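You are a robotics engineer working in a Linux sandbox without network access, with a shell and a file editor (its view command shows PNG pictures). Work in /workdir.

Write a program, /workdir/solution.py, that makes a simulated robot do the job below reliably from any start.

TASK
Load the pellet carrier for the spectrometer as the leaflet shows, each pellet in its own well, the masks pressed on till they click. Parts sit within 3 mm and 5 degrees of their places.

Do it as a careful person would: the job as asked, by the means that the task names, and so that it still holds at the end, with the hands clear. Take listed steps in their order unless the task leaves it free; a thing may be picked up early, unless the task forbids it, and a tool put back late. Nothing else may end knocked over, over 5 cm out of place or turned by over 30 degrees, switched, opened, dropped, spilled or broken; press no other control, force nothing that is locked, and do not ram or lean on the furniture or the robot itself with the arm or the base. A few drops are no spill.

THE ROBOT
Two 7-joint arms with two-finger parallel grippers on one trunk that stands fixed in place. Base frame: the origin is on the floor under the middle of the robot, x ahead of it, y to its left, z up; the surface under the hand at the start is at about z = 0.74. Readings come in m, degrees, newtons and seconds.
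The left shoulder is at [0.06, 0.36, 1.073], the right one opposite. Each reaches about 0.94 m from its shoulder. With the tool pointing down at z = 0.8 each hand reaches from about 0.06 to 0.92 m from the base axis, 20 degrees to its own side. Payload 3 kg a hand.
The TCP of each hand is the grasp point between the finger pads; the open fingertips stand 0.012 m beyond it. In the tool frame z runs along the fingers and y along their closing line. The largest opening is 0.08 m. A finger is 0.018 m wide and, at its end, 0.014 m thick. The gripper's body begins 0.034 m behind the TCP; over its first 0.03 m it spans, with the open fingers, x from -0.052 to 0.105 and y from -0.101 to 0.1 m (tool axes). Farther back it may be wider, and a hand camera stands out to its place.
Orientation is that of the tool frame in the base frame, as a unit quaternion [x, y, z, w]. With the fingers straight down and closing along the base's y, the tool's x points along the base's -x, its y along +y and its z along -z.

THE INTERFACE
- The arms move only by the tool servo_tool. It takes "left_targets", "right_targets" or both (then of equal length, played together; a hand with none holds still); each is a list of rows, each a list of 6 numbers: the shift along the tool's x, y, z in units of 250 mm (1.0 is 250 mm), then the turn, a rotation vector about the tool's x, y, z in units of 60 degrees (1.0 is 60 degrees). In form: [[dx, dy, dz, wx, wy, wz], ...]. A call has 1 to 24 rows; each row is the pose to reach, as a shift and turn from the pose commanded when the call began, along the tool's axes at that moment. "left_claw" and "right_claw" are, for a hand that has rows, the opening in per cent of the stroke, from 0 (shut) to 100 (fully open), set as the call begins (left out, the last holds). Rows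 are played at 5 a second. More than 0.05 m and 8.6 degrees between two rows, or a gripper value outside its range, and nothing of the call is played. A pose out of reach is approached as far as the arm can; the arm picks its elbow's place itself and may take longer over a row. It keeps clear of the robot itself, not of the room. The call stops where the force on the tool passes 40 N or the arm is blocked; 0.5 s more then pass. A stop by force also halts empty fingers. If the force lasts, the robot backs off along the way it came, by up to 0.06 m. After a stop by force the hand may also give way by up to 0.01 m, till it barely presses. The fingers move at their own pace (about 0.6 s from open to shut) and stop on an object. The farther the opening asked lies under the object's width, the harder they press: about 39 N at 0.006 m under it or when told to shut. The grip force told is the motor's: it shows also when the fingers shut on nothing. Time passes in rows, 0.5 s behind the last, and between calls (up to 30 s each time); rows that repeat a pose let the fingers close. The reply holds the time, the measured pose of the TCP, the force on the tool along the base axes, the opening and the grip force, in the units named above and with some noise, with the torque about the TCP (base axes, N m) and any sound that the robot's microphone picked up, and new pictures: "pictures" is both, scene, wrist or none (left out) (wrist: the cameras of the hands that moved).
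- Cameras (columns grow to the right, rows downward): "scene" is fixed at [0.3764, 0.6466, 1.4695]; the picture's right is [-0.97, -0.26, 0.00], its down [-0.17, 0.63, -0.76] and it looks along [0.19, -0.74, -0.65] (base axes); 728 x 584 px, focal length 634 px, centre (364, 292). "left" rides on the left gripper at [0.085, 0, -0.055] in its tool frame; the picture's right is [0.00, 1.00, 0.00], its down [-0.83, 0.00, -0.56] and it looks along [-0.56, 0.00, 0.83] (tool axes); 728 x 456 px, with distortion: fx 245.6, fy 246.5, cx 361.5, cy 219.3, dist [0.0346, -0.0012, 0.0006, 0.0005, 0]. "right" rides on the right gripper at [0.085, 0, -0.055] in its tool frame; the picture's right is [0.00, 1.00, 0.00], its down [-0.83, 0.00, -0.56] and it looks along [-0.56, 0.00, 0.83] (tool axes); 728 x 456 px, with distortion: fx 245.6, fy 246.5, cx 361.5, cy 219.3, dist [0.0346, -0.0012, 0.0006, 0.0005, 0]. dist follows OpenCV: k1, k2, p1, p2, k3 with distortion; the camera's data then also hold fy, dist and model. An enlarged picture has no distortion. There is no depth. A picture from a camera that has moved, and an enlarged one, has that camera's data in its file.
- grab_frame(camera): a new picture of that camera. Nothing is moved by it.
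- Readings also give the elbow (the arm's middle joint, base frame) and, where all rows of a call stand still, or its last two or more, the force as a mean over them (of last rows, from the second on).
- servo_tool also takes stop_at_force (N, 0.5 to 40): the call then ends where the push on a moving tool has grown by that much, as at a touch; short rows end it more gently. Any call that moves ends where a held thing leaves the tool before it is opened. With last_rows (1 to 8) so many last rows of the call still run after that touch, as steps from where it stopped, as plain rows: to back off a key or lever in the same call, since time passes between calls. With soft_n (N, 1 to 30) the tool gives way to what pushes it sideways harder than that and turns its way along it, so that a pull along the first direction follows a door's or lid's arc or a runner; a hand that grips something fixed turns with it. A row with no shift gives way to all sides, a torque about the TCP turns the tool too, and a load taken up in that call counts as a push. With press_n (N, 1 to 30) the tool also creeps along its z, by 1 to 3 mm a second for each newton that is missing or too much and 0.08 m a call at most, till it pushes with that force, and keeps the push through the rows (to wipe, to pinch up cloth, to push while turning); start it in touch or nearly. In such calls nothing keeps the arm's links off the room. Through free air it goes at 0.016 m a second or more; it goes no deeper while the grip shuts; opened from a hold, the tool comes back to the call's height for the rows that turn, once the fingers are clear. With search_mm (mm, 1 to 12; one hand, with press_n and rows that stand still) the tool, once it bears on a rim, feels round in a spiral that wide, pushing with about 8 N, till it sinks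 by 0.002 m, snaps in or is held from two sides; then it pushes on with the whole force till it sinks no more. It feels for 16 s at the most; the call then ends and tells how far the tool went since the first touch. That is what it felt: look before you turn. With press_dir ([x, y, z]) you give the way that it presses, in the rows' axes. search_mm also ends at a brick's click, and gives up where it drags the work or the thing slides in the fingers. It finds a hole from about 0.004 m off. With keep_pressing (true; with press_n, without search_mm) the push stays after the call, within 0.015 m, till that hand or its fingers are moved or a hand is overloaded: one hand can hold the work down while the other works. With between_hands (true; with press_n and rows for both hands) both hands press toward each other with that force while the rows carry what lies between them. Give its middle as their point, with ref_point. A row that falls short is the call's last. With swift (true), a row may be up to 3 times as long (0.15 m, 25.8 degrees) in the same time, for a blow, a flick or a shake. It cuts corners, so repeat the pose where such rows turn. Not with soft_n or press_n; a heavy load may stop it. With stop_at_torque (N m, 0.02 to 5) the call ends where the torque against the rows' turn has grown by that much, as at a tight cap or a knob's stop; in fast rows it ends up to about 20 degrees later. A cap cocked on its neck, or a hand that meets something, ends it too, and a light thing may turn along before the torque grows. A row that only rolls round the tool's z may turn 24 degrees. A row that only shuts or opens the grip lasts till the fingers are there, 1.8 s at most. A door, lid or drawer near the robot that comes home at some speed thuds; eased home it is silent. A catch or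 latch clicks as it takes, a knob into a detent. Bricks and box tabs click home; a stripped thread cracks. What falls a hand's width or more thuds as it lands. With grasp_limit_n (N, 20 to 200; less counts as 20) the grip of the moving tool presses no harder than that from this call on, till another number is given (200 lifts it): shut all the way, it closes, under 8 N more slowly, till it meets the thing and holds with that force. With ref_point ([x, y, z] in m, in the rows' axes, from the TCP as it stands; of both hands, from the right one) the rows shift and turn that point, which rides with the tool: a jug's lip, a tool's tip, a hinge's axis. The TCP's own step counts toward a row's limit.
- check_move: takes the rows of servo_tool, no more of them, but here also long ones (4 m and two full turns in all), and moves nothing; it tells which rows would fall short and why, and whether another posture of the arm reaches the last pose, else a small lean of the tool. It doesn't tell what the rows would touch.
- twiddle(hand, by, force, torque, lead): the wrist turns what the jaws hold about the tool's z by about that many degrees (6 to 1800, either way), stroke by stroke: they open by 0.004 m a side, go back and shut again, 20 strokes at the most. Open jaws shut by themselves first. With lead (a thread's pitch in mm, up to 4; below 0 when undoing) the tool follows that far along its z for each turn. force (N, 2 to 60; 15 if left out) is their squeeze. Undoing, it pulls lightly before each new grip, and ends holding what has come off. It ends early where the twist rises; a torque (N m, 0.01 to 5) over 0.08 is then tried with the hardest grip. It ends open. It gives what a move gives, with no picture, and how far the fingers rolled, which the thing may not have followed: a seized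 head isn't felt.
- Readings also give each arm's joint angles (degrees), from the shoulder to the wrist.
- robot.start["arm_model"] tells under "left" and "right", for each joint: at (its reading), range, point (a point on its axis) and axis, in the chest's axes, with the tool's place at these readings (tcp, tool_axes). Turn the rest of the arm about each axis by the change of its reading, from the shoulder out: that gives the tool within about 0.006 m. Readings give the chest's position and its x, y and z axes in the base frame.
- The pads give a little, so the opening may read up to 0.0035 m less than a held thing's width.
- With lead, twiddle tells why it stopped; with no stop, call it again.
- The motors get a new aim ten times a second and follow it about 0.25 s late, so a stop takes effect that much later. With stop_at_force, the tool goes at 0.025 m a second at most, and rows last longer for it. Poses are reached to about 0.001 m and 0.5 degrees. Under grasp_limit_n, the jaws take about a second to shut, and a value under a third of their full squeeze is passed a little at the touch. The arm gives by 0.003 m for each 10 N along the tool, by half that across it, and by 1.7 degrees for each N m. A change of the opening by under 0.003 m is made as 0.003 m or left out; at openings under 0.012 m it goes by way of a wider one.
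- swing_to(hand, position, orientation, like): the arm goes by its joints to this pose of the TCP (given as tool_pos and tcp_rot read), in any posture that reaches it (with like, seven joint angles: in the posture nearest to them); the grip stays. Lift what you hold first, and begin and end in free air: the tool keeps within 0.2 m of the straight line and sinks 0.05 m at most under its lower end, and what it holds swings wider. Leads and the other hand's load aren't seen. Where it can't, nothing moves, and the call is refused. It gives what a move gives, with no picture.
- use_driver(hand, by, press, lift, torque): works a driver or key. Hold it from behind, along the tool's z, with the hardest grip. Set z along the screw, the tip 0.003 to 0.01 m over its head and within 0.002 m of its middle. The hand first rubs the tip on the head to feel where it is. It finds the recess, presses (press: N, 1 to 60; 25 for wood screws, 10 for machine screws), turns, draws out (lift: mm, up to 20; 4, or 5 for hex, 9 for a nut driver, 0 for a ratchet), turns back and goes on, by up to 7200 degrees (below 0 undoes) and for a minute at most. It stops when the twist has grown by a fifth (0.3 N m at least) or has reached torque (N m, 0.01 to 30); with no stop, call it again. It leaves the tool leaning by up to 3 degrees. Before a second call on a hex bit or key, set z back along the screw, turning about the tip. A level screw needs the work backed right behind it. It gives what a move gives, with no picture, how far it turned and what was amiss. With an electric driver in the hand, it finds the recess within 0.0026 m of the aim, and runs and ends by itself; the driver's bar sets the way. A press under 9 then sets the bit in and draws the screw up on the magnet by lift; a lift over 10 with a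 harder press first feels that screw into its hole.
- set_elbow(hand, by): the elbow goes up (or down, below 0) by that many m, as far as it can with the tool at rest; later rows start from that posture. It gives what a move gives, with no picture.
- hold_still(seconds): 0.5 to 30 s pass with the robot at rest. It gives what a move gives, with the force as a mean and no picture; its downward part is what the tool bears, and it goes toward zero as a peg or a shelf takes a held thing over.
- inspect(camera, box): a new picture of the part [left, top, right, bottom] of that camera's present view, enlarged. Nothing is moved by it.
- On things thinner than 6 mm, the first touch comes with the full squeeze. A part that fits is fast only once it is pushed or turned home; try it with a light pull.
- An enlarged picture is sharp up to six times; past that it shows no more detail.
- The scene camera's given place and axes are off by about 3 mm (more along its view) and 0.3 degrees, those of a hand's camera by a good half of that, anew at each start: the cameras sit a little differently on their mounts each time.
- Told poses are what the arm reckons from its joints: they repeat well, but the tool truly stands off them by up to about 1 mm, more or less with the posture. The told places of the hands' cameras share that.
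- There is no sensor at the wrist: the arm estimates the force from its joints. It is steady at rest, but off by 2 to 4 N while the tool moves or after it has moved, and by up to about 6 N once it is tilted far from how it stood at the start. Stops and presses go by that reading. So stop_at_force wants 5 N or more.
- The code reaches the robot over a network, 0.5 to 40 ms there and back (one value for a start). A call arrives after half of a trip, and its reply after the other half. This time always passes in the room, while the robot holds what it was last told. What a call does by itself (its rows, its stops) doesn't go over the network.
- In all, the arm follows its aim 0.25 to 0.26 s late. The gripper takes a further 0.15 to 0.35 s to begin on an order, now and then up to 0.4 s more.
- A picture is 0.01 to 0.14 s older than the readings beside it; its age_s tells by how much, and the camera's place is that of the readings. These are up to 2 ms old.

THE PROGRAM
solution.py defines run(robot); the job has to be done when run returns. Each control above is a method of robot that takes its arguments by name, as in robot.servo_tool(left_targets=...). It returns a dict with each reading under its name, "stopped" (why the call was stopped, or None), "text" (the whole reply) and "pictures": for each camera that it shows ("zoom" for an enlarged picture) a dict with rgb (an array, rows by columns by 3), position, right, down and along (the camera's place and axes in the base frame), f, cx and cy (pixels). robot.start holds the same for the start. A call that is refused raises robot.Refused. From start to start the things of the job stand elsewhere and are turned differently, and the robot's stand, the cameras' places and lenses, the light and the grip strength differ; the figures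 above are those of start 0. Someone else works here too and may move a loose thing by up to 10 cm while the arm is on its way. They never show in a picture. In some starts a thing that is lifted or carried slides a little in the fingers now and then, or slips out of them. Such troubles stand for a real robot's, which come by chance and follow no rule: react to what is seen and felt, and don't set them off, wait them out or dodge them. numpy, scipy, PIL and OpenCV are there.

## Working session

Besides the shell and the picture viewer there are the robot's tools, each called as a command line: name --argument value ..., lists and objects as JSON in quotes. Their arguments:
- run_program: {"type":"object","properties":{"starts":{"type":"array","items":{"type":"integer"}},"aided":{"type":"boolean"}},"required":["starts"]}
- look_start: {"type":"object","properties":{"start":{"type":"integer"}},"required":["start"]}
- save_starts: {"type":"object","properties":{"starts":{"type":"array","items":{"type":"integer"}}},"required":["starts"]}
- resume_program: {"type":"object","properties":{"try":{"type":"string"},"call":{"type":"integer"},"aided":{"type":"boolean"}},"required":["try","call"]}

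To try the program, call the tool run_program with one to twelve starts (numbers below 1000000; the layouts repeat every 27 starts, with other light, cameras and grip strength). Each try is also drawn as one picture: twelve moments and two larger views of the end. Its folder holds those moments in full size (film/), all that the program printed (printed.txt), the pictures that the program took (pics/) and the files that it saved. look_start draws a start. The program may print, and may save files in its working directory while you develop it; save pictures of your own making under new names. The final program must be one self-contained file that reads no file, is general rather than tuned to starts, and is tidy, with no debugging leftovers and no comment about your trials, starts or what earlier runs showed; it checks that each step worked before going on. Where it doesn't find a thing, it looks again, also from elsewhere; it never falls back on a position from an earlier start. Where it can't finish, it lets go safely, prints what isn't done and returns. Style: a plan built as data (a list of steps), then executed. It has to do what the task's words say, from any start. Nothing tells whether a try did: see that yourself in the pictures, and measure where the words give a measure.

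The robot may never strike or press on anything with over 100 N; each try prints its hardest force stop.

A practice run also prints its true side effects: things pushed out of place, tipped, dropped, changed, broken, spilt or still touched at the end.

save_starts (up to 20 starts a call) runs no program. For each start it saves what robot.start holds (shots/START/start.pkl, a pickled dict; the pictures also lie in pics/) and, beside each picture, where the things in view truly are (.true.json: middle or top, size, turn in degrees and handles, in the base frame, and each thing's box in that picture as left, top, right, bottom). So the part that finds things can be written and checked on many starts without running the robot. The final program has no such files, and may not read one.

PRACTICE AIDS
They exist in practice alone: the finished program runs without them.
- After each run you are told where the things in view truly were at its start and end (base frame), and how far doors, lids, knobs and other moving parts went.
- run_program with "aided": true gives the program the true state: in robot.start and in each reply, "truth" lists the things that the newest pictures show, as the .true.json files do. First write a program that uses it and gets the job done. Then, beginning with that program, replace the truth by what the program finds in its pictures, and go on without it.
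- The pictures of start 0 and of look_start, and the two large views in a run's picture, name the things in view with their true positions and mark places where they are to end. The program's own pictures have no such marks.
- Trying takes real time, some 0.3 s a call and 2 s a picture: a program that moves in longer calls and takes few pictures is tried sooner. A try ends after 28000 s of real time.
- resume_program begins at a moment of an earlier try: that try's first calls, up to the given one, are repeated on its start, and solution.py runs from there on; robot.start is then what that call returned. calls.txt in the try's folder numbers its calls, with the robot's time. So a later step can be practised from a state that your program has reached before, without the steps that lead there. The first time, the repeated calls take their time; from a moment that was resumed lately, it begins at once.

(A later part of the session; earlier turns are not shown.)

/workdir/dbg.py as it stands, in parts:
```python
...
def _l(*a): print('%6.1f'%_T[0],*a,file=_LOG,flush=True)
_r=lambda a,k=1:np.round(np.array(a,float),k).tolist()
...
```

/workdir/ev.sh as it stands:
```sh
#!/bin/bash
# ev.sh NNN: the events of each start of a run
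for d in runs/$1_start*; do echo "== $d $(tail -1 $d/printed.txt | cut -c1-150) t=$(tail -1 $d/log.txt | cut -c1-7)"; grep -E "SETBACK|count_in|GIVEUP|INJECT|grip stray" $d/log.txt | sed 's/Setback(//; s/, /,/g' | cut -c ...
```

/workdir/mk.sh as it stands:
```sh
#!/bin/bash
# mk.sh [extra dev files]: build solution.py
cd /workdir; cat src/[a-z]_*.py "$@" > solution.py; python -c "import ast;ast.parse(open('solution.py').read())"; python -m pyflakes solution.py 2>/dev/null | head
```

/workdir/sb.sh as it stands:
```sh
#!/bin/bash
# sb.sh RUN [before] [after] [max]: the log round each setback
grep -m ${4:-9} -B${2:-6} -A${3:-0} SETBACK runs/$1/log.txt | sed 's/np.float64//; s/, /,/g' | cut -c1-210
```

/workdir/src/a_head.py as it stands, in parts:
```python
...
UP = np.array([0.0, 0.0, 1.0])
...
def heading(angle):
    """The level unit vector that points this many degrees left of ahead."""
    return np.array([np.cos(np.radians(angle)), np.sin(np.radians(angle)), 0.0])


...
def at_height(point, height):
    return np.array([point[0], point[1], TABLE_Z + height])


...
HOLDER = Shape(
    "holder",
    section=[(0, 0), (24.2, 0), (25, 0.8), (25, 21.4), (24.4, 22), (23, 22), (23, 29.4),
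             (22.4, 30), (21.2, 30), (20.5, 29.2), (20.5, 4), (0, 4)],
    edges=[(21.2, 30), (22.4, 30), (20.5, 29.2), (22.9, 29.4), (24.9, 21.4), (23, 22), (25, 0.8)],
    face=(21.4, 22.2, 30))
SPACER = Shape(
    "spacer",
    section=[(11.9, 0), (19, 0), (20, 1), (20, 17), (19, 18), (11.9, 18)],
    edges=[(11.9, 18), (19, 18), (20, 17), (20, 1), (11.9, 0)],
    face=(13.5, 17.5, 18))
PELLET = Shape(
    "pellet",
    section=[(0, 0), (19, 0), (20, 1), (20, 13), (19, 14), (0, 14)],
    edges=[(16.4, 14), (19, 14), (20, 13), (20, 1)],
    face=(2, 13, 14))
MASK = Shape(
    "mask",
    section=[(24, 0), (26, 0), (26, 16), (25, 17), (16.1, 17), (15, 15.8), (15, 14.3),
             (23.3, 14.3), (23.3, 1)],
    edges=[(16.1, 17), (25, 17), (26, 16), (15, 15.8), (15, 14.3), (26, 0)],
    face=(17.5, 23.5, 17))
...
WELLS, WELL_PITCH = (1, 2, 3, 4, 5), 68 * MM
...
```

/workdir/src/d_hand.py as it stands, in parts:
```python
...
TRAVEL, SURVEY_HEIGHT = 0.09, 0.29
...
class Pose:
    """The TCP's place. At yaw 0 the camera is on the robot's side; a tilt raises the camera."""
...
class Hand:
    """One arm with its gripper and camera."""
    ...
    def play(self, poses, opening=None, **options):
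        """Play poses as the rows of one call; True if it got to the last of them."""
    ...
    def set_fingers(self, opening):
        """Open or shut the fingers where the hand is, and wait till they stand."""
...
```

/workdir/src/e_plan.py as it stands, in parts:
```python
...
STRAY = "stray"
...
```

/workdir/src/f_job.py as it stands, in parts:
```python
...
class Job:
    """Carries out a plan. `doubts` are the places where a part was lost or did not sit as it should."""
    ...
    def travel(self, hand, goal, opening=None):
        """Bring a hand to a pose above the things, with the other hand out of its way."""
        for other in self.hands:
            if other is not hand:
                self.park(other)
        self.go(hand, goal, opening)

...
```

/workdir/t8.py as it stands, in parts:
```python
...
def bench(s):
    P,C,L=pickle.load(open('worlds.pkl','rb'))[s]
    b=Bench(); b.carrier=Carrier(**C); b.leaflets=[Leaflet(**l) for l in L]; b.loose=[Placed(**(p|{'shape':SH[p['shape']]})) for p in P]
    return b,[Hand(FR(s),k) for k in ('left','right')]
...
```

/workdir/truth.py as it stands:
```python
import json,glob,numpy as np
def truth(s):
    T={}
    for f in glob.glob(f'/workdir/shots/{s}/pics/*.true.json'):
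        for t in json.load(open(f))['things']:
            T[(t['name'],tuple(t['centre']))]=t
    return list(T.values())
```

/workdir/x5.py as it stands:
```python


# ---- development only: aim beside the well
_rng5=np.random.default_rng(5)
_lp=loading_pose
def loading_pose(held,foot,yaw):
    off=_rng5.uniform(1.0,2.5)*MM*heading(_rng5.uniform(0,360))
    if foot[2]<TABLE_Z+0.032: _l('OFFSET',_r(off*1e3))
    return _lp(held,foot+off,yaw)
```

run_program --starts '[9,11]'

```text
start 9: the program ran to its end; ended at 803 s after 492 calls; force stops 0; side effects: none; picture: runs/016_start9/film.png
truly, at the start (base frame, m): pellet carrier middle [0.593, -0.096, 0.757], turned -90.0 degrees; steel holder middle [0.496, 0.149, 0.755], turned 99.0 degrees; spacer ring middle [0.866, 0.161, 0.749], turned 127.0 degrees; iron ore pellet middle [0.747, -0.393, 0.747], turned -133.0 degrees; steel holder middle [0.583, 0.159, 0.755], turned -131.0 degrees; spacer ring middle [0.549, 0.239, 0.749], turned 152.0 degrees; limestone pellet middle [0.44, -0.163, 0.747], turned -114.0 degrees; steel holder middle [0.389, -0.001, 0.755], turned 0.0 degrees; spacer ring middle [0.747, 0.089, 0.749], turned -170.0 degrees; bauxite pellet middle [0.716, 0.163, 0.747], turned 146.0 degrees; steel holder middle [0.697, 0.267, 0.755], turned 161.0 degrees; spacer ring middle [0.892, 0.242, 0.749], turned -33.0 degrees; manganese ore pellet middle [0.714, -0.113, 0.747], turned -108.0 degrees; steel holder middle [0.489, -0.085, 0.755], turned -129.0 degrees; spacer ring middle [0.705, -0.193, 0.749], turned -103.0 degrees; copper ore pellet middle [0.774, -0.004, 0.747], turned 66.0 degrees
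truly, at the end (base frame, m): pellet carrier middle [0.593, -0.096, 0.757], turned -90.0 degrees; steel holder middle [0.598, -0.105, 0.764], turned 46.0 degrees; spacer ring middle [0.596, -0.172, 0.762], turned 152.0 degrees; iron ore pellet middle [0.598, 0.031, 0.778], turned -123.0 degrees; steel holder middle [0.597, -0.036, 0.764], turned -103.0 degrees; spacer ring middle [0.597, 0.031, 0.762], turned 170.0 degrees; limestone pellet middle [0.597, -0.036, 0.778], turned -66.0 degrees; steel holder middle [0.597, -0.173, 0.764], turned -40.0 degrees; spacer ring middle [0.597, -0.037, 0.762], turned -155.0 degrees; bauxite pellet middle [0.599, -0.105, 0.778], turned 157.0 degrees; steel holder middle [0.598, 0.031, 0.764], turned 173.0 degrees; spacer ring middle [0.597, -0.241, 0.762], turned -55.0 degrees; manganese ore pellet middle [0.597, -0.173, 0.778], turned -124.0 degrees; steel holder middle [0.597, -0.241, 0.764], turned -163.0 degrees; spacer ring middle [0.599, -0.104, 0.762], turned -111.0 degrees; copper ore pellet middle [0.596, -0.241, 0.778], turned 29.0 degrees
The carrier is loaded.

start 11: the program ran to its end; ended at 912 s after 566 calls; force stops 0; side effects: none; picture: runs/016_start11/film.png
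truly, at the start (base frame, m): pellet carrier middle [0.643, 0.054, 0.757], turned -90.0 degrees; steel holder middle [0.519, 0.23, 0.755], turned -150.0 degrees; spacer ring middle [0.436, 0.292, 0.749], turned -168.0 degrees; iron ore pellet middle [0.838, -0.229, 0.747], turned 35.0 degrees; steel holder middle [0.62, 0.391, 0.755], turned 171.0 degrees; spacer ring middle [0.841, 0.292, 0.749], turned -94.0 degrees; limestone pellet middle [0.814, 0.049, 0.747], turned 132.0 degrees; steel holder middle [0.741, 0.244, 0.755], turned 5.0 degrees; spacer ring middle [0.93, 0.299, 0.749], turned -113.0 degrees; bauxite pellet middle [0.525, 0.106, 0.747], turned 51.0 degrees; steel holder middle [0.707, 0.373, 0.755], turned 127.0 degrees; spacer ring middle [0.938, 0.398, 0.749], turned 52.0 degrees; manganese ore pellet middle [0.74, -0.003, 0.747], turned -91.0 degrees; steel holder middle [0.73, 0.092, 0.755], turned -85.0 degrees; spacer ring middle [0.815, 0.196, 0.749], turned 81.0 degrees; copper ore pellet middle [0.808, -0.108, 0.747], turned 72.0 degrees
truly, at the end (base frame, m): pellet carrier middle [0.643, 0.054, 0.757], turned -90.0 degrees; steel holder middle [0.648, 0.045, 0.764], turned -129.0 degrees; iron ore pellet middle [0.648, 0.181, 0.778], turned 85.0 degrees; steel holder middle [0.648, 0.182, 0.764], turned 173.0 degrees; spacer ring middle [0.647, 0.182, 0.762], turned -84.0 degrees; limestone pellet middle [0.646, 0.113, 0.778], turned 152.0 degrees; steel holder middle [0.646, 0.114, 0.764], turned 21.0 degrees; spacer ring middle [0.647, -0.022, 0.762], turned -107.0 degrees; bauxite pellet middle [0.648, 0.045, 0.778], turned 74.0 degrees; steel holder middle [0.646, -0.022, 0.764], turned 135.0 degrees; spacer ring middle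 [0.647, -0.09, 0.762], turned 51.0 degrees; manganese ore pellet middle [0.646, -0.021, 0.778], turned -58.0 degrees; steel holder middle [0.648, -0.09, 0.764], turned -25.0 degrees; spacer ring middle [0.648, 0.046, 0.762], turned 108.0 degrees; copper ore pellet middle [0.648, -0.09, 0.778], turned 61.0 degrees; mask middle [0.648, 0.182, 0.779], turned 105.0 degrees
holder in well 2: the holder has slid too far in the fingers
The carrier is loaded.
```

```bash
cd /workdir && for s in 9 11; do grep -E "OFFSET| load | [lr] 8 err|SETBACK|stopped" runs/016_start$s/log.txt | sed 's/, /,/g; s/{.stopped.: .stopped in//; s/the force on the tool changed.*//' | cut -c8-170 | head -60; done | head -100
```

```text
c51 load holder in well 1 left -90
OFFSET [-0.4,1.7,0.0]
c69 load holder in well 2 left -90
OFFSET [1.5,0.5,0.0]
   c74 l 16 err [-0.3,-0.5,9.6] at [598.9,-36.9,44.7] F [-1.1,0.0,-0.2] gap 49.0  row 14 (left hand): 
   c75 l 8 err [-1.4,0.3,-10.5] at [597.5,-36.6,34.2] F [0.1,1.1,1.3] gap 49.0  row 8 (left hand): it sank and bears again,or is held from','the left tool went sin
c91 load holder in well 3 right 90
OFFSET [0.2,2.0,0.0]
c109 load holder in well 4 right 90
OFFSET [1.3,-1.9,0.0]
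   c114 r 17 err [-0.2,0.5,9.1] at [598.0,-174.0,43.1] F [-1.2,-1.0,-1.1] gap 49.7  row 15 (right hand): 
   c115 r 8 err [-1.2,2.1,-9.6] at [596.8,-171.9,33.5] F [-0.8,-0.4,-1.1] gap 49.3  row 8 (right hand): it sank and bears again,or is held fro','the right tool wen
c128 load holder in well 5 right 90
OFFSET [1.9,0.8,0.0]
   c133 r 17 err [-0.3,-0.1,9.3] at [598.7,-239.5,44.1] F [-1.5,-1.2,-1.7] gap 49.0  row 14 (right hand): 
   c134 r 8 err [-1.0,-0.7,-9.9] at [597.7,-240.2,34.2] F [-1.2,-1.0,1.9] gap 49.0  row 8 (right hand): it sank and bears again,or is held fro','the right tool wen
c149 load spacer in well 1 left -90
OFFSET [2.1,0.9,0.0]
c167 load spacer in well 2 left -90
OFFSET [1.1,-0.8,0.0]
c187 load spacer in well 3 right 90
OFFSET [2.1,0.0,0.0]
   c192 r 14 err [-0.2,-0.1,8.1] at [599.1,-104.0,60.1] F [-1.0,-0.9,-0.5] gap 38.8  row 12 (right hand): 
   c193 r 8 err [-0.8,-0.1,-8.7] at [598.3,-104.1,51.4] F [-0.7,-1.7,-1.6] gap 38.8  row 8 (right hand): it sank and bears again,or is held fro','the right tool we
c221 load spacer in well 4 left -90
OFFSET [-0.6,1.2,0.0]
c256 load spacer in well 5 right 90
OFFSET [-0.4,-1.2,0.0]
c274 load red pellet in well 1 right 90
OFFSET [-0.6,1.2,0.0]
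c295 load white pellet in well 2 left -90
OFFSET [0.2,1.8,0.0]
c313 load orange pellet in well 3 left -90
OFFSET [0.6,-0.9,0.0]
c333 load black pellet in well 4 right 90
OFFSET [1.5,-0.6,0.0]
c364 load green pellet in well 5 right 90
OFFSET [-1.0,-1.9,0.0]
   c370 r 8 err [-0.5,1.0,-3.9] at [596.4,-240.5,51.3] F [0.1,-0.6,9.1] gap 38.8 {'the right tool went since th': '[-0.0006,0.0009,-0.0039]'}
c384 load mask in well 1 right 90
OFFSET [-0.8,-1.0,0.0]
   c391 r 8 err [0.2,0.7,-1.4] at [597.0,32.8,46.8] F [-4.7,-4.6,19.7] gap 50.8 
   c393 r 8 err [1.1,0.6,-1.2] at [596.9,32.6,45.9] F [-7.1,-6.5,26.1] gap 50.8 {'heard': 'snap'}
c406 load mask in well 2 right 90
OFFSET [-1.4,1.4,0.0]
   c413 r 8 err [0.6,0.2,-0.5] at [596.9,-34.0,46.6] F [-4.3,-5.7,18.1] gap 50.8 
   c415 r 8 err [0.7,-0.5,-1.0] at [597.1,-34.6,45.9] F [-4.2,-7.9,23.1] gap 50.8 {'heard': 'snap'}
c428 load mask in well 3 right 90
OFFSET [0.5,-1.5,0.0]
   c433 r 18 err [0.1,0.8,7.7] at [598.5,-105.6,53.9] F [0.2,-0.9,-0.4] gap 50.8  row 16 (right hand): 
   c434 r 8 err [-0.9,2.2,-6.9] at [597.6,-103.4,47.0] F [-2.1,-2.3,0.5] gap 50.8  row 8 (right hand): it sank and bears again,or is held fro','the right tool went
   c436 r 8 err [1.0,-0.1,-0.3] at [598.6,-103.5,46.7] F [-10.0,-6.0,19.7] gap 50.8 
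   c438 r 8 err [0.2,0.3,-1.1] at [597.9,-103.6,46.0] F [-8.6,-5.2,25.4] gap 50.8 {'heard': 'snap'}
c451 load mask in well 4 right 90
OFFSET [1.8,-0.7,0.0]
   c456 r 17 err [-0.2,0.3,7.7] at [599.7,-172.8,54.5] F [-0.2,-1.7,-1.0] gap 51.4  row 15 (right hand): 
   c457 r 8 err [-2.9,1.0,-7.3] at [596.8,-171.8,47.2] F [0.2,0.1,0.7] gap 51.4  row 8 (right hand): it sank and bears again,or is held fro','the right tool went s
   c459 r 8 err [0.8,0.6,-0.3] at [597.6,-171.2,46.9] F [-5.6,-1.9,19.9] gap 51.4 
   c461 r 8 err [0.9,0.4,-1.3] at [597.5,-171.1,45.9] F [-6.5,-3.1,25.1] gap 51.4 {'heard': 'snap'}
c474 load mask in well 5 right 90
c51 load holder in well 1 left -89
OFFSET [-0.4,1.7,0.0]
c69 load holder in well 2 left -90
OFFSET [1.5,0.5,0.0]
   c74 l 16 err [-1.2,-2.6,4.5] at [646.7,112.2,39.7] F [-1.7,-2.2,1.1] gap 49.6  row 15 (left hand): 
OFFSET [0.2,2.0,0.0]
SETBACK load Setback('the holder has slid too far in the fingers')
c116 load holder in well 2 left -90
OFFSET [1.3,-1.9,0.0]
   c121 l 15 err [-0.7,0.3,9.3] at [647.6,113.5,45.1] F [-0.4,1.6,-1.5] gap 49.6  row 12 (left hand): 
   c122 l 8 err [-1.0,0.6,-9.8] at [646.6,114.1,35.3] F [-1.3,1.1,0.2] gap 49.6  row 8 (left hand): it sank and bears again,or is held from','the left tool went si
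c135 load holder in well 3 left -90
OFFSET [1.9,0.8,0.0]
   c140 l 16 err [-0.2,-0.7,9.9] at [648.8,45.9,44.0] F [-0.8,-0.8,-2.2] gap 49.3  row 14 (left hand): 
   c141 l 8 err [-1.4,-0.4,-10.6] at [647.4,45.5,33.4] F [1.2,-0.4,0.1] gap 49.3  row 8 (left hand): it sank and bears again,or is held from','the left tool went s
c154 load holder in well 4 left -90
OFFSET [2.1,0.9,0.0]
   c159 l 15 err [-0.9,-0.7,9.2] at [648.1,-22.8,44.0] F [-0.3,1.6,0.3] gap 49.6  row 12 (left hand): 
   c160 l 8 err [-0.3,-0.2,-9.6] at [647.8,-23.0,34.4] F [0.2,0.8,1.4] gap 49.6  row 8 (left hand): it sank and bears again,or is held from','the left tool went si
c173 load holder in well 5 left -90
OFFSET [1.1,-0.8,0.0]
   c178 l 15 err [-0.2,0.5,7.8] at [647.6,-90.4,43.5] F [-0.2,0.0,-1.4] gap 49.3  row 13 (left hand): 
OFFSET [2.1,0.0,0.0]
   c185 l 16 err [-0.5,-0.2,9.4] at [648.5,-90.1,45.1] F [-1.0,0.3,-0.3] gap 49.3  row 13 (left hand): 
   c186 l 8 err [-0.8,0.1,-10.0] at [647.7,-90.0,35.1] F [-0.4,1.8,0.8] gap 49.3  row 8 (left hand): it sank and bears again,or is held from','the left tool went s
c199 load spacer in well 1 left -90
OFFSET [-0.6,1.2,0.0]
c217 load spacer in well 2 left -90
OFFSET [-0.4,-1.2,0.0]
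c235 load spacer in well 3 left -90
OFFSET [-0.6,1.2,0.0]
c266 load spacer in well 4 left -90
OFFSET [0.2,1.8,0.0]
c297 load spacer in well 5 left -90
OFFSET [0.6,-0.9,0.0]
   c302 l 14 err [0.7,-0.4,7.4] at [648.7,-91.5,59.5] F [-1.3,0.8,0.1] gap 38.4  row 13 (left hand): 
   c303 l 8 err [-3.0,2.1,-8.4] at [645.7,-89.4,51.1] F [1.8,-1.3,0.2] gap 38.4  row 8 (left hand): it sank and bears again,or is held from','the left tool went si
c334 load red pellet in well 1 left -90
OFFSET [1.5,-0.6,0.0]
c365 load white pellet in well 2 left -90
```

```bash
cd /workdir && ./sb.sh 016_start11 8 3
```

```text
 128.6 OFFSET [1.5,0.5,0.0]
 132.9    c74 l 16 err [-1.2,-2.6,4.5] at [646.7,112.2,39.7] F [-1.7,-2.2,1.1] gap 49.6 {'stopped': 'stopped in row 15 (left hand): the force on the tool changed by as muc'}
 132.9    fit p75 x1 holder sup 0.50 d [0.3,3.5,1.0] lean 12.4 at [648.0,114.9,14.6]
 135.9    go l [0.65,0.08,0.83] -90 0 q [10,38,17,103,-16,41,-54]
 135.9    fit p78 x1 well sup 0.58 d [0.1,0.0,-0.4] lean 0.0 at [647.4,113.7,-0.4]
 135.9    fit p78 x1 well sup 0.58 d [0.0,0.0,-0.4] lean 0.0 at [647.4,113.7,-0.4]
 139.5    fit p80 x1 holder sup 0.51 d [0.1,-0.5,-1.2] lean 2.5 at [648.6,113.5,35.2]
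 139.5 OFFSET [0.2,2.0,0.0]
 139.5 SETBACK load Setback('the holder has slid too far in the fingers')
 142.8 c83 set_down left
 144.3    go l [0.75,0.17,0.83] -91 -10 q [-4,47,22,89,-10,44,-73]
 152.7 c89 take_stock doubts []
```

```bash
cd /workdir
cat > x3.py <<'E'


# ---- development only: let parts fall at awkward moments
_rng=[None]; _arm=[None]; _LEFT={HOLDER:1,SPACER:2,PELLET:3,MASK:2}; _P=0.5
_take=Hand.take
def _tk(self,part):
    _take(self,part)
    if _rng[0] is None: _rng[0]=np.random.default_rng(int(self.lens['rgb'].sum())%1000003)
    _arm[0]=part.kind!=STRAY and _rng[0].random()<_P and _LEFT[part.shape]>0
Hand.take=_tk
_lower=Job.lower_into
def _lw(self,hand,step,yaw):
    if _arm[0]:
        _arm[0]=False; _LEFT[step.shape]-=1; r=_rng[0]; c=self.bench.carrier
        foot=c.wells[step.well]
        spot=foot+r.uniform(-0.075,0.075)*c.along+r.normal()*0.025*np.cross(UP,c.along)
        if r.random()<0.3: spot=foot+r.choice([-1,0,1])*WELL_PITCH*c.along+r.uniform(0,0.008)*heading(r.uniform(0,360))
        self.travel(hand,Pose(at_height(spot,TRAVEL),yaw))
        _l('INJECT',step,_r((spot-foot)*1e3,0))
        held,hand.held=hand.held,None
        hand.set_fingers(2*held.shape.radius+0.012); hand.set_fingers(0); hand.held=held; hand.play([hand.pose])
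    return _lower(self,hand,step,yaw)
Job.lower_into=_lw
E
./mk.sh dbg.py x3.py
```

```text
(no output)
```

run_program --starts '[12,13,27,28]'

```text
start 12: the program ran to its end; ended at 3359 s after 1807 calls; force stops 0; side effects: none; picture: runs/017_start12/film.png
truly, at the start (base frame, m): pellet carrier middle [0.593, -0.046, 0.757], turned -90.0 degrees; steel holder middle [0.698, 0.133, 0.755], turned 82.0 degrees; spacer ring middle [0.567, 0.333, 0.749], turned -77.0 degrees; iron ore pellet middle [0.736, -0.238, 0.747], turned 58.0 degrees; steel holder middle [0.46, 0.026, 0.755], turned -72.0 degrees; spacer ring middle [0.755, 0.262, 0.749], turned 67.0 degrees; limestone pellet middle [0.744, -0.354, 0.747], turned 157.0 degrees; steel holder middle [0.843, 0.312, 0.755], turned -137.0 degrees; spacer ring middle [0.783, 0.167, 0.749], turned -166.0 degrees; bauxite pellet middle [0.788, -0.081, 0.747], turned -179.0 degrees; steel holder middle [0.836, 0.234, 0.755], turned 87.0 degrees; spacer ring middle [0.708, 0.013, 0.749], turned -39.0 degrees; manganese ore pellet middle [0.67, -0.322, 0.747], turned -169.0 degrees; steel holder middle [0.466, 0.119, 0.755], turned 31.0 degrees; spacer ring middle [0.785, 0.012, 0.749], turned -3.0 degrees; copper ore pellet middle [0.619, 0.216, 0.747], turned 53.0 degrees
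truly, at the end (base frame, m): pellet carrier middle [0.576, -0.049, 0.757], turned -84.0 degrees; steel holder middle [0.574, 0.01, 0.764], turned 111.0 degrees; spacer ring middle [0.564, 0.077, 0.762], turned -84.0 degrees; iron ore pellet middle [0.565, 0.077, 0.778], turned -127.0 degrees; steel holder middle [0.588, -0.126, 0.764], turned -31.0 degrees; spacer ring middle [0.575, 0.01, 0.762], turned 76.0 degrees; limestone pellet middle [0.574, 0.01, 0.778], turned 159.0 degrees; steel holder middle [0.565, 0.077, 0.764], turned -134.0 degrees; spacer ring middle [0.581, -0.058, 0.762], turned 13.0 degrees; bauxite pellet middle [0.58, -0.059, 0.778], turned -107.0 degrees; steel holder middle [0.58, -0.058, 0.764], turned 106.0 degrees; spacer ring middle [0.588, -0.125, 0.762], turned -58.0 degrees; manganese ore pellet middle [0.589, -0.126, 0.778], turned -171.0 degrees; steel holder middle [0.595, -0.192, 0.764], turned -18.0 degrees; spacer ring middle [0.595, -0.192, 0.762], turned 34.0 degrees; copper ore pellet middle [0.595, -0.192, 0.778], turned 54.0 degrees
holder in well 1: the holder has slipped out of the fingers
spacer in well 3: the spacer has slipped out of the fingers
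spacer in well 3: the spacer has slipped out of the fingers
spacer in well 3: the fingers did not shut on the pellet's width
red pellet in well 1: the pellet has slipped out of the fingers
red pellet in well 1: the fingers did not shut on the pellet's width
red pellet in well 1: the pellet has slipped out of the fingers
red pellet in well 1: the pellet has slipped out of the fingers
mask in well 1: the mask has slipped out of the fingers
mask in well 2: the mask has slipped out of the fingers
mask in well 2: the mask is not where it was
mask in well 4: the mask is not where it was
mask in well 4: the mask is not where it was
mask in well 5: the mask is not where it was
mask in well 5: the mask is not where it was
mask in well 5: the mask is not where it was
mask in well 5: the mask is not where it was
mask in well 5: the mask is not where it was
mask in well 5: the mask is not where it was
mask in well 5: the mask is not where it was
mask in well 5: the mask is not where it was
mask in well 5: the mask is not where it was
mask in well 5: the mask is not where it was
mask in well 5: the mask is not where it was
mask in well 5: the mask is not where it was
Not done: mask in well 5

start 13: the program ran to its end; ended at 1242 s after 752 calls; force stops 0; side effects: none; picture: runs/017_start13/film.png
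truly, at the start (base frame, m): pellet carrier middle [0.607, 0.026, 0.757], turned -90.0 degrees; steel holder middle [0.429, 0.119, 0.755], turned -123.0 degrees; spacer ring middle [0.785, 0.355, 0.749], turned -15.0 degrees; iron ore pellet middle [0.797, -0.138, 0.747], turned -14.0 degrees; steel holder middle [0.467, 0.261, 0.755], turned -25.0 degrees; spacer ring middle [0.865, 0.261, 0.749], turned -53.0 degrees; limestone pellet middle [0.656, -0.214, 0.747], turned -110.0 degrees; steel holder middle [0.485, -0.092, 0.755], turned -15.0 degrees; spacer ring middle [0.439, 0.34, 0.749], turned -65.0 degrees; bauxite pellet middle [0.764, -0.041, 0.747], turned 158.0 degrees; steel holder middle [0.704, 0.349, 0.755], turned 72.0 degrees; spacer ring middle [0.712, 0.047, 0.749], turned 66.0 degrees; manganese ore pellet middle [0.695, -0.115, 0.747], turned -110.0 degrees; steel holder middle [0.722, 0.249, 0.755], turned 47.0 degrees; spacer ring middle [0.711, 0.162, 0.749], turned -175.0 degrees; copper ore pellet middle [0.795, 0.171, 0.747], turned -68.0 degrees
truly, at the end (base frame, m): pellet carrier middle [0.607, 0.026, 0.757], turned -90.0 degrees; steel holder middle [0.611, -0.051, 0.764], turned 179.0 degrees; spacer ring middle [0.612, 0.152, 0.762], turned -11.0 degrees; iron ore pellet middle [0.612, 0.152, 0.778], turned 53.0 degrees; steel holder middle [0.611, 0.085, 0.764], turned -8.0 degrees; spacer ring middle [0.61, -0.12, 0.762], turned -51.0 degrees; limestone pellet middle [0.612, 0.085, 0.778], turned -56.0 degrees; steel holder middle [0.609, -0.12, 0.764], turned -43.0 degrees; bauxite pellet middle [0.612, 0.017, 0.778], turned 133.0 degrees; steel holder middle [0.612, 0.152, 0.764], turned 77.0 degrees; spacer ring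 middle [0.611, -0.052, 0.762], turned 29.0 degrees; manganese ore pellet middle [0.611, -0.052, 0.778], turned -166.0 degrees; steel holder middle [0.611, 0.016, 0.764], turned 60.0 degrees; spacer ring middle [0.611, 0.016, 0.762], turned -164.0 degrees; copper ore pellet middle [0.609, -0.12, 0.778], turned -88.0 degrees; mask middle [0.611, 0.085, 0.779], turned -15.0 degrees
holder in well 1: the holder has slipped out of the fingers
holder in well 2: the holder has slipped out of the fingers
white pellet in well 2: the pellet has slipped out of the fingers
orange pellet in well 3: the pellet has slipped out of the fingers
green pellet in well 5: the pellet has slipped out of the fingers
mask in well 1: the mask has slipped out of the fingers
mask in well 2: the mask has slipped out of the fingers
The carrier is loaded.

start 27: the program ran to its end; ended at 1763 s after 937 calls; force stops 0; side effects: none; picture: runs/017_start27/film.png
truly, at the start (base frame, m): pellet carrier middle [0.611, -0.157, 0.757], turned -91.0 degrees; steel holder middle [0.735, 0.021, 0.755], turned -115.0 degrees; spacer ring middle [0.682, 0.254, 0.749], turned 162.0 degrees; iron ore pellet middle [0.622, -0.519, 0.747], turned -150.0 degrees; steel holder middle [0.858, 0.13, 0.755], turned 172.0 degrees; spacer ring middle [0.634, 0.148, 0.749], turned 111.0 degrees; limestone pellet middle [0.749, -0.264, 0.747], turned 148.0 degrees; steel holder middle [0.494, 0.193, 0.755], turned 144.0 degrees; spacer ring middle [0.741, -0.091, 0.749], turned -47.0 degrees; bauxite pellet middle [0.72, -0.171, 0.747], turned 63.0 degrees; steel holder middle [0.557, 0.106, 0.755], turned -15.0 degrees; spacer ring middle [0.712, 0.109, 0.749], turned 0.0 degrees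; manganese ore pellet middle [0.727, -0.351, 0.747], turned 152.0 degrees; steel holder middle [0.785, 0.201, 0.755], turned 96.0 degrees; spacer ring middle [0.485, -0.119, 0.749], turned 134.0 degrees; copper ore pellet middle [0.521, -0.009, 0.747], turned 145.0 degrees
truly, at the end (base frame, m): pellet carrier middle [0.611, -0.157, 0.757], turned -91.0 degrees; steel holder middle [0.615, -0.167, 0.764], turned -84.0 degrees; spacer ring middle [0.616, -0.029, 0.762], turned 176.0 degrees; iron ore pellet middle [0.616, -0.029, 0.778], turned -139.0 degrees; steel holder middle [0.614, -0.301, 0.764], turned -45.0 degrees; spacer ring middle [0.614, -0.301, 0.762], turned 17.0 degrees; limestone pellet middle [0.616, -0.098, 0.778], turned 104.0 degrees; steel holder middle [0.613, -0.235, 0.764], turned 135.0 degrees; spacer ring middle [0.614, -0.167, 0.762], turned -64.0 degrees; bauxite pellet middle [0.615, -0.167, 0.778], turned 41.0 degrees; steel holder middle [0.616, -0.098, 0.764], turned 6.0 degrees; spacer ring middle [0.616, -0.098, 0.762], turned 15.0 degrees; manganese ore pellet middle [0.583, -0.198, 0.781], turned 143.0 degrees; steel holder middle [0.616, -0.029, 0.764], turned 112.0 degrees; spacer ring middle [0.613, -0.235, 0.762], turned 99.0 degrees; copper ore pellet middle [0.521, -0.009, 0.747], turned 145.0 degrees
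holder in well 2: the holder has slipped out of the fingers
spacer in well 3: the spacer has slipped out of the fingers
spacer in well 5: the spacer has slipped out of the fingers
black pellet in well 4: the pellet has slipped out of the fingers
Not done: black pellet in well 4

start 28: the program ran to its end; ended at 2996 s after 1636 calls; force stops 0; side effects: none; picture: runs/017_start28/film.png
truly, at the start (base frame, m): pellet carrier middle [0.592, -0.103, 0.757], turned -89.0 degrees; steel holder middle [0.603, 0.14, 0.755], turned -180.0 degrees; spacer ring middle [0.761, 0.105, 0.749], turned 1.0 degrees; iron ore pellet middle [0.491, -0.311, 0.747], turned 26.0 degrees; steel holder middle [0.518, 0.191, 0.755], turned -109.0 degrees; spacer ring middle [0.513, 0.27, 0.749], turned 9.0 degrees; limestone pellet middle [0.78, -0.102, 0.747], turned 160.0 degrees; steel holder middle [0.694, 0.19, 0.755], turned 9.0 degrees; spacer ring middle [0.778, 0.181, 0.749], turned -159.0 degrees; bauxite pellet middle [0.779, -0.345, 0.747], turned -105.0 degrees; steel holder middle [0.685, 0.287, 0.755], turned -34.0 degrees; spacer ring middle [0.445, -0.115, 0.749], turned 38.0 degrees; manganese ore pellet middle [0.782, -0.013, 0.747], turned -131.0 degrees; steel holder middle [0.401, 0.071, 0.755], turned 85.0 degrees; spacer ring middle [0.683, -0.005, 0.749], turned -124.0 degrees; copper ore pellet middle [0.42, -0.035, 0.747], turned -46.0 degrees
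truly, at the end (base frame, m): pellet carrier middle [0.592, -0.104, 0.757], turned -89.0 degrees; steel holder middle [0.595, -0.045, 0.764], turned -160.0 degrees; spacer ring middle [0.596, -0.045, 0.762], turned 30.0 degrees; iron ore pellet middle [0.593, 0.024, 0.778], turned 18.0 degrees; steel holder middle [0.597, -0.112, 0.764], turned -164.0 degrees; spacer ring middle [0.598, -0.179, 0.762], turned 109.0 degrees; limestone pellet middle [0.596, -0.045, 0.778], turned 37.0 degrees; steel holder middle [0.593, 0.024, 0.764], turned 32.0 degrees; spacer ring middle [0.593, 0.024, 0.762], turned -137.0 degrees; bauxite pellet middle [0.597, -0.113, 0.778], turned -101.0 degrees; steel holder middle [0.599, -0.248, 0.764], turned 104.0 degrees; spacer ring middle [0.599, -0.248, 0.762], turned -179.0 degrees; manganese ore pellet middle [0.597, -0.179, 0.778], turned -96.0 degrees; steel holder middle [0.598, -0.18, 0.764], turned 131.0 degrees; spacer ring middle [0.597, -0.112, 0.762], turned -166.0 degrees; copper ore pellet middle [0.599, -0.248, 0.778], turned 88.0 degrees
holder in well 1: the holder has slipped out of the fingers
spacer in well 1: the spacer has slipped out of the fingers
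spacer in well 3: the spacer has slipped out of the fingers
red pellet in well 1: the pellet has slipped out of the fingers
white pellet in well 2: the pellet has slipped out of the fingers
white pellet in well 2: the pellet has slipped out of the fingers
mask in well 2: the mask has slipped out of the fingers
mask in well 2: the mask is not where it was
mask in well 3: the mask has slipped out of the fingers
mask in well 3: the mask is not where it was
mask in well 4: the mask is not where it was
mask in well 4: the mask is not where it was
mask in well 5: the mask is not where it was
mask in well 5: the mask is not where it was
mask in well 5: the mask is not where it was
mask in well 5: the mask is not where it was
mask in well 5: the mask is not where it was
mask in well 5: the mask is not where it was
mask in well 5: the mask is not where it was
mask in well 5: the mask is not where it was
mask in well 5: the mask is not where it was
mask in well 5: the mask is not where it was
mask in well 5: the mask is not where it was
mask in well 5: the mask is not where it was
Not done: mask in well 5
```

```bash
cd /workdir; ./ev.sh 017 | grep -v "slipped out" | cut -c1-130 | awk '!/mask is not where/ || c++<2' | head -90
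```

```text
== runs/017_start12 Not done: mask in well 5 t=3354.1 
  99.8 INJECT holder in well 1 [-24.0,-36.0,0.0]
 152.5 c87 count_in holder [572.0,45.2,36.5] lean 0 sup 0.53
 152.5 c87 grip stray holder [572.1,45.3,21.5] lean 0 left yaw -117 tilt 0 aside 0 raised 0.0000 risk 0.1
 446.4 INJECT spacer in well 3 [5.0,-2.0,0.0]
 498.1 c307 count_in spacer [597.2,-54.0,42.7] lean 33 sup 0.59
 498.1 c307 grip stray spacer [601.8,-55.7,35.1] lean 33 left yaw -27 tilt 0 aside 0 raised 0.0000 risk 24.0
 630.9 INJECT spacer in well 3 [-54.0,-2.0,0.0]
 685.7 c403 count_in spacer [538.3,-54.8,19.7] lean 50 sup 0.66
 685.7 c403 grip stray spacer [545.2,-54.8,13.9] lean 50 left yaw -181 tilt 43 aside 0 raised 0.0000 risk 20.4
 840.9 c469 count_in black [597.9,83.8,37.2] lean 175 sup 0.54
 840.9 c469 grip stray pellet [598.3,84.2,44.2] lean 175 right yaw 45 tilt -32 aside 0 raised 0.0025 risk 38.9
 874.1 SETBACK grip "the fingers did not shut on the pellet's width")
1080.7 INJECT red pellet in well 1 [-14.0,6.0,0.0]
1142.4 c639 count_in red [581.2,87.9,46.1] lean 0 sup 0.65
1142.4 c639 grip stray pellet [581.2,87.9,39.1] lean 0 right yaw 166 tilt 0 aside 0 raised 0.0000 risk 1.0
1256.4 c694 count_in black [596.4,82.8,37.5] lean 171 sup 0.55
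1256.4 c694 grip stray pellet [596.7,81.8,44.4] lean 171 left yaw -77 tilt -32 aside -1 raised 0.0000 risk 40.0
1277.7 SETBACK grip "the fingers did not shut on the pellet's width")
1377.4 INJECT red pellet in well 1 [-20.0,33.0,0.0]
1437.4 c788 count_in red [544.7,111.7,43.5] lean 8 sup 0.65
1437.4 c788 grip stray pellet [545.3,110.9,36.6] lean 8 right yaw 124 tilt 0 aside 0 raised 0.0000 risk 0.4
1572.6 INJECT red pellet in well 1 [8.0,-1.0,0.0]
1631.2 c891 count_in red [568.3,77.9,44.3] lean 21 sup 0.67
1631.2 c891 grip stray pellet [570.8,78.0,37.8] lean 21 right yaw 181 tilt 0 aside 0 raised 0.0000 risk 19.5
1895.3 INJECT mask in well 1 [-17.0,-54.0,0.0]
2032.9 c1113 count_in mask [468.8,150.4,26.3] lean 90 sup 0.50
2032.9 c1113 grip stray mask [476.5,153.9,26.3] lean 90 right yaw 26 tilt -32 aside 0 raised 0.0000 risk 13.2
2209.6 INJECT mask in well 2 [26.0,29.0,0.0]
2289.5 SETBACK grip 'the mask is not where it was')
2424.3 SETBACK grip 'the mask is not where it was')
3354.1 GIVEUP mask in well 5
== runs/017_start13 The carrier is loaded. t=1236.7 
 188.8 INJECT holder in well 2 [-2.0,-2.0,0.0]
 243.0 c142 count_in holder [611.3,84.4,24.1] lean 1 sup 0.53
 628.0 INJECT orange pellet in well 3 [3.0,-0.0,0.0]
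 688.4 c429 count_in orange [611.2,17.3,37.9] lean 0 sup 0.62
 753.5 INJECT green pellet in well 5 [-4.0,-74.0,0.0]
 856.2 INJECT mask in well 1 [-1.0,3.0,0.0]
 909.7 c559 count_in mask [612.5,155.1,44.0] lean 14 sup 0.61
 909.7 c559 grip stray mask [611.9,153.1,35.8] lean 14 left yaw -106 tilt 0 aside 0 raised 0.0000 risk 11.8
1058.0 INJECT mask in well 2 [3.0,4.0,0.0]
1117.1 c676 count_in mask [611.0,84.5,40.2] lean 0 sup 0.61
1117.1 c676 grip stray mask [611.0,84.5,31.7] lean 0 left yaw -122 tilt 0 aside 0 raised 0.0000 risk 0.1
== runs/017_start27 Not done: black pellet in well 4 t=1751.1 
 163.4 c78 count_in black [726.1,-351.0,6.5] lean 0 sup 0.62
 163.4 c78 grip stray pellet [726.0,-351.0,-0.5] lean 0 right yaw 86 tilt 0 aside 0 raised 0.0000 risk 0.1
 299.4 INJECT holder in well 2 [19.0,-44.0,0.0]
 347.8 c188 count_in holder [630.2,-141.7,36.1] lean 0 sup 0.55
 347.8 c188 grip stray holder [630.3,-141.7,21.1] lean 0 right yaw 116 tilt 0 aside 0 raised 0.0000 risk 0.2
 676.6 INJECT spacer in well 3 [1.0,-65.0,0.0]
 730.1 c415 count_in spacer [613.2,-235.2,42.0] lean 30 sup 0.62
 730.1 c415 grip stray spacer [613.2,-230.7,34.1] lean 30 right yaw 93 tilt 0 aside 0 raised 0.0000 risk 21.0
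 889.1 INJECT spacer in well 5 [45.0,-69.0,0.0]
 944.8 c543 count_in black [732.5,-346.3,6.7] lean 1 sup 0.60
 944.8 c543 grip stray pellet [732.4,-346.3,-0.3] lean 1 right yaw 156 tilt 0 aside 0 raised 0.0000 risk 0.7
1153.8 INJECT black pellet in well 4 [-21.0,47.0,0.0]
1751.1 GIVEUP black pellet in well 4
== runs/017_start28 Not done: mask in well 5 t=2987.3 
 103.3 INJECT holder in well 1 [49.0,12.0,0.0]
 157.7 c87 count_in holder [646.8,35.2,25.2] lean 40 sup 0.54
 157.7 c87 grip stray holder [637.2,35.0,13.7] lean 40 left yaw -179 tilt 0 aside 0 raised 0.0000 risk 11.0
 431.9 INJECT spacer in well 1 [1.0,-3.0,0.0]
 490.8 c281 count_in spacer [592.9,23.5,41.5] lean 35 sup 0.61
 490.8 c281 grip stray spacer [595.5,19.1,34.1] lean 35 left yaw -57 tilt 0 aside 0 raised 0.0000 risk 22.0
 652.2 INJECT spacer in well 3 [12.0,57.0,0.0]
 704.0 c407 count_in spacer [607.6,-54.0,48.2] lean 0 sup 0.55
 704.0 c407 grip stray spacer [607.6,-54.0,39.2] lean 0 right yaw 124 tilt 0 aside 0 raised 0.0000 risk 0.1
 910.4 INJECT red pellet in well 1 [-5.0,1.0,0.0]
 972.9 c560 count_in red [593.1,22.7,36.6] lean 0 sup 0.68
1003.2 INJECT white pellet in well 2 [2.0,-2.0,0.0]
1058.9 c607 count_in white [591.9,-40.5,44.0] lean 24 sup 0.58
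1058.9 c607 grip stray pellet [590.4,-38.2,37.6] lean 24 left yaw -57 tilt 0 aside 1 raised 0.0000 risk 19.4
1195.5 INJECT white pellet in well 2 [-2.0,64.0,0.0]
1250.4 c703 count_in white [592.6,20.0,50.9] lean 0 sup 0.64
1250.4 c703 grip stray pellet [592.6,20.0,43.9] lean 0 left yaw -128 tilt 0 aside 0 raised 0.0000 risk 0.2
1556.9 INJECT mask in well 2 [21.0,62.0,0.0]
1729.5 INJECT mask in well 3 [13.0,52.0,0.0]
2014.4 c1135 count_in mask [666.1,-120.1,8.0] lean 180 sup 0.71
2014.4 c1135 grip stray mask [666.1,-120.1,16.5] lean 180 right yaw 167 tilt -32 aside 1 raised 0.0000 risk 27.0
2096.1 c1174 count_in mask [474.8,-128.4,25.9] lean 89 sup 0.49
2096.1 c1174 grip stray mask [472.7,-120.1,25.8] lean 89 right yaw 100 tilt -25 aside 0 raised 0.0000 risk 17.3
2987.3 GIVEUP mask in well 5
```

```bash
cd /workdir && ls runs/017_start12/film | tail -4; python mont.py /tmp/m.png 3 0.9 runs/017_start{12,27,28}/film/$(ls runs/017_start12/film | tail -1) 2>&1 | tail -1; cat mont.py
```

```text
08_1896s.png
09_2592s.png
10_2879s.png
11_3359s.png
FileNotFoundError: [Errno 2] No such file or directory: 'runs/017_start27/film/11_3359s.png'
import sys
from PIL import Image, ImageDraw
def mont(files, out, cols=2, scale=1.0):
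    ims=[Image.open(f).convert('RGB') for f in files]
    w=max(i.width for i in ims); h=max(i.height for i in ims)
    rows=(len(ims)+cols-1)//cols
    M=Image.new('RGB',(w*cols,h*rows))
    for k,i in enumerate(ims):
        ImageDraw.Draw(i).text((3,3),files[k][-40:],fill=(255,0,0))
        M.paste(i,((k%cols)*w,(k//cols)*h))
    if scale!=1: M=M.resize((int(M.width*scale),int(M.height*scale)),Image.LANCZOS)
    M.save(out)
if __name__=='__main__':
    mont(sys.argv[4:],sys.argv[1],int(sys.argv[2]),float(sys.argv[3]))
```

```bash
cd /workdir && python mont.py /tmp/m.png 3 0.8 $(for s in 12 27 28; do ls runs/017_start$s/film/11_*; done)
```

```text
(no output)
```

View /tmp/m.png

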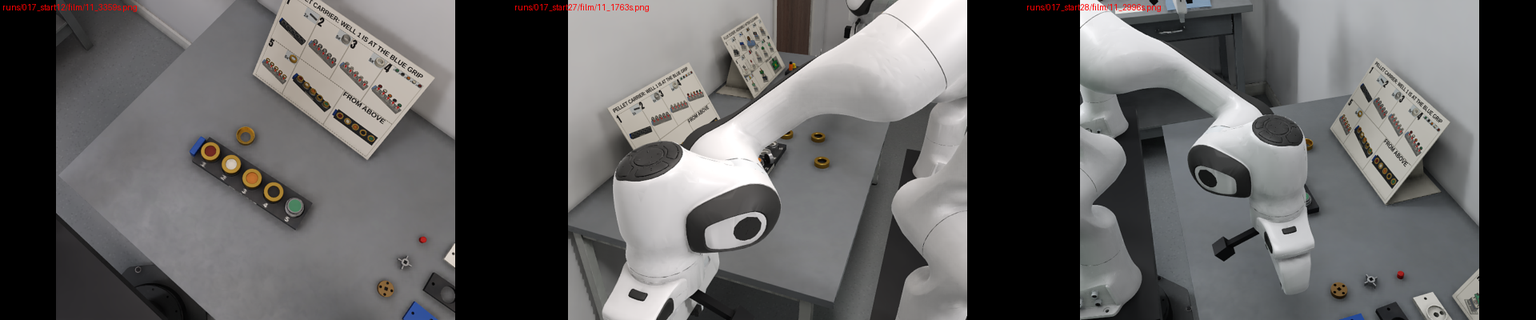

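```bash
cd /workdir && sed -n '/INJECT mask in well 2/,/SETBACK grip/p' runs/017_start12/log.txt | grep -v " go " | sed 's/, /,/g' | cut -c1-150 | head -30; echo; sed -n '/INJECT black/,$p' runs/017_start27/log.txt | grep -v " go " | sed 's/, /,/g' | cut -c1-150 | head -30
```

```text
2209.6 INJECT mask in well 2 [26.0,29.0,0.0]
2214.1    c1206 r 1 err [0.1,0.1,-0.2] at [598.5,39.9,89.2] F [-1.3,0.7,0.2] gap 0.0 
2214.1 SETBACK load Setback('the mask has slipped out of the fingers')
2215.7 c1208 take_stock doubts [[598.4,39.9,89.2]]
2243.8 found {'mask': 4}
2243.8 c1228 search [598.4,39.9,89.2] missing {}
2269.8    fit p1232 x4 mask sup 0.42 d [0.1,-0.9,1.0] lean 0.0 at [669.9,42.6,1.0]
2269.8    fit p1232 x4 mask sup 0.63 d [-0.4,-0.1,0.3] lean 0.0 at [564.9,78.0,31.3]
2269.8    fit p1232 x4 pellet sup 0.61 d [-0.7,0.9,0.2] lean 0.0 at [573.5,10.2,31.2]
2269.8    fit p1232 x4 holder sup 0.55 d [-0.2,0.5,0.5] lean 0.0 at [573.3,10.7,9.5]
2269.8 c1238 advance mask in well 2
2269.8 c1238 grip mask mask [669.9,42.6,1.0] lean 0 right yaw 138 tilt 0 aside 0 raised 0.0000 risk 0.1
2289.5    fit p1244 x1 mask sup 0.26 d [7.9,-4.4,1.2] lean 0.0 at [677.8,38.2,2.2]
2289.5 SETBACK grip Setback('the mask is not where it was')

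1153.8 INJECT black pellet in well 4 [-21.0,47.0,0.0]
1158.7    c679 r 1 err [0.0,-0.1,0.0] at [592.7,-188.9,90.6] F [-0.1,0.2,-1.4] gap 0.0 
1158.7 SETBACK load Setback('the pellet has slipped out of the fingers')
1160.4 c681 take_stock doubts [[592.7,-188.9,90.6]]
1186.5 found {'mask': 5,'green': 1}
1186.5 c701 search [592.7,-188.9,90.6] missing {'black': 1}
1206.8    fit p703 x4 pellet sup 0.64 d [0.9,-1.6,-0.1] lean 0.0 at [614.0,-167.1,30.9]
1206.8    fit p703 x4 holder sup 0.54 d [-0.4,-0.0,-0.1] lean 0.0 at [613.7,-167.1,8.9]
1206.8    fit p703 x4 spacer sup 0.64 d [-0.3,-0.7,-0.3] lean 0.0 at [612.1,-235.5,12.7]
1206.8    fit p703 x4 holder sup 0.57 d [0.3,0.3,-0.1] lean 0.0 at [612.4,-235.2,8.9]
1206.8 c709 search [613.7,-167.1,0.0] missing {'black': 1}
1229.5    fit p712 x4 pellet sup 0.63 d [1.9,-1.2,-0.1] lean 0.0 at [615.3,-98.0,30.9]
1229.5    fit p712 x4 holder sup 0.58 d [-0.2,-0.0,-0.0] lean 0.0 at [615.0,-98.0,9.0]
1229.5    fit p712 x4 pellet sup 0.65 d [0.4,0.2,0.1] lean 0.0 at [614.0,-166.9,31.1]
1229.5    fit p712 x4 holder sup 0.55 d [-0.4,-0.0,-0.1] lean 0.0 at [613.7,-166.9,8.9]
1229.5    fit p712 x4 spacer sup 0.61 d [-0.4,-0.0,-0.1] lean 0.0 at [612.0,-235.2,12.9]
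1229.5    fit p712 x4 holder sup 0.56 d [0.4,0.2,0.1] lean 0.0 at [612.5,-235.0,9.1]
1229.5 c718 search [611.7,-304.5,0.0] missing {'black': 1}
1252.1    fit p721 x4 spacer sup 0.67 d [-0.4,-0.4,-0.3] lean 0.0 at [612.1,-235.5,12.7]
1252.1    fit p721 x4 holder sup 0.58 d [0.3,0.4,-0.1] lean 0.0 at [612.4,-235.1,8.9]
1252.1    fit p721 x4 spacer sup 0.63 d [1.4,3.0,-0.5] lean 0.0 at [613.1,-301.5,12.5]
1252.1    fit p721 x4 holder sup 0.57 d [-0.4,-0.1,-0.1] lean 0.0 at [612.7,-301.6,8.9]
1252.1    fit p721 x4 pellet sup 0.38 d [0.8,-0.7,-1.5] lean 4.7 at [612.8,-301.6,30.7]
1252.1 c727 search [613.3,-29.5,0.0] missing {'black': 1}
1273.6    fit p730 x4 pellet sup 0.67 d [2.0,-0.0,-0.0] lean 0.0 at [615.4,-29.5,31.0]
1273.6    fit p730 x4 holder sup 0.55 d [-0.1,-0.0,-0.2] lean 0.0 at [615.2,-29.5,8.8]
1273.6    fit p730 x4 pellet sup 0.63 d [0.3,-0.1,-0.0] lean 0.0 at [615.4,-98.1,31.0]
1273.6    fit p730 x4 holder sup 0.57 d [-0.3,0.2,-0.0] lean 0.0 at [615.1,-97.9,9.0]
1273.6 c736 search [579.9,-576.6,0.0] missing {'black': 1}
1297.8    fit p740 x4 pellet sup 0.39 d [0.1,0.3,-0.3] lean 0.8 at [582.0,-599.8,-1.0]
```

```bash
cd /workdir && cat dev.py | head -50; ls runs/017_start27/pics | head -8; ls runs/017_start27/pics | grep -E "^0?70[0-9]"; ls runs/017_start12/pics | grep -E "^12[34][0-9]" | grep png
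```

```text
import json,glob,sys,time,numpy as np,cv2
np.set_printoptions(suppress=True,linewidth=170,precision=4)
import os
src=''.join(open(f).read() for f in sorted(glob.glob('/workdir/src/[a-z]_*.py')))
exec(compile(src,'sol','exec'))
from truth import truth
def pic(f):
    d=json.load(open(f[:-4]+'.json')); d['rgb']=cv2.imread(f)[:,:,::-1].copy(); return d
def draw(v,parts,others=(),scale=1):
    im=cv2.resize(v.rgb,None,fx=scale,fy=scale,interpolation=cv2.INTER_CUBIC)
    for p in parts:
        pts,_=v.outline(p,others)
        for u in v.project(p.foot+pts@p.axes.T): cv2.circle(im,(int((u[0]+.5)*scale),int((u[1]+.5)*scale)),1,(255,0,255),-1)
    return im
def save(ims,cols,f='pics/m1.png',s=1):
    h=max(i.shape[0] for i in ims); w=max(i.shape[1] for i in ims); rows=(len(ims)+cols-1)//cols
    M=np.zeros((rows*h,cols*w,3),np.uint8)
    for k,i in enumerate(ims): M[k//cols*h:k//cols*h+i.shape[0],k%cols*w:k%cols*w+i.shape[1]]=i if i.ndim==3 else i[...,None]
    if s!=1: M=cv2.resize(M,None,fx=s,fy=s,interpolation=cv2.INTER_AREA)
    cv2.imwrite(f,M[:,:,::-1])
NAME={'steel holder':'holder','spacer ring':'spacer','iron ore pellet':'red','limestone pellet':'white','bauxite pellet':'orange','manganese ore pellet':'black','copper ore pellet':'green'}
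000_left.json
000_left.png
000_right.json
000_right.png
000_scene.json
000_scene.png
005_zoom.json
005_zoom.png
703_zoom.json
703_zoom.png
705_zoom.json
705_zoom.png
708_zoom.json
708_zoom.png
1231_zoom.png
1233_zoom.png
1235_zoom.png
1241_zoom.png
1243_zoom.png
1248_zoom.png
```

```bash
cd /workdir && ls runs/017_start27/pics | grep -E "^(69|70|71)[0-9]_.*png" | tr '\n' ' '; python mont.py /tmp/m.png 3 0.62 runs/017_start27/pics/{703,705,708}_zoom.png runs/017_start12/pics/{1231,1233,1243}_zoom.png
```

```text
694_zoom.png 696_zoom.png 698_zoom.png 703_zoom.png 705_zoom.png 708_zoom.png 713_zoom.png 715_zoom.png 717_zoom.png 
```

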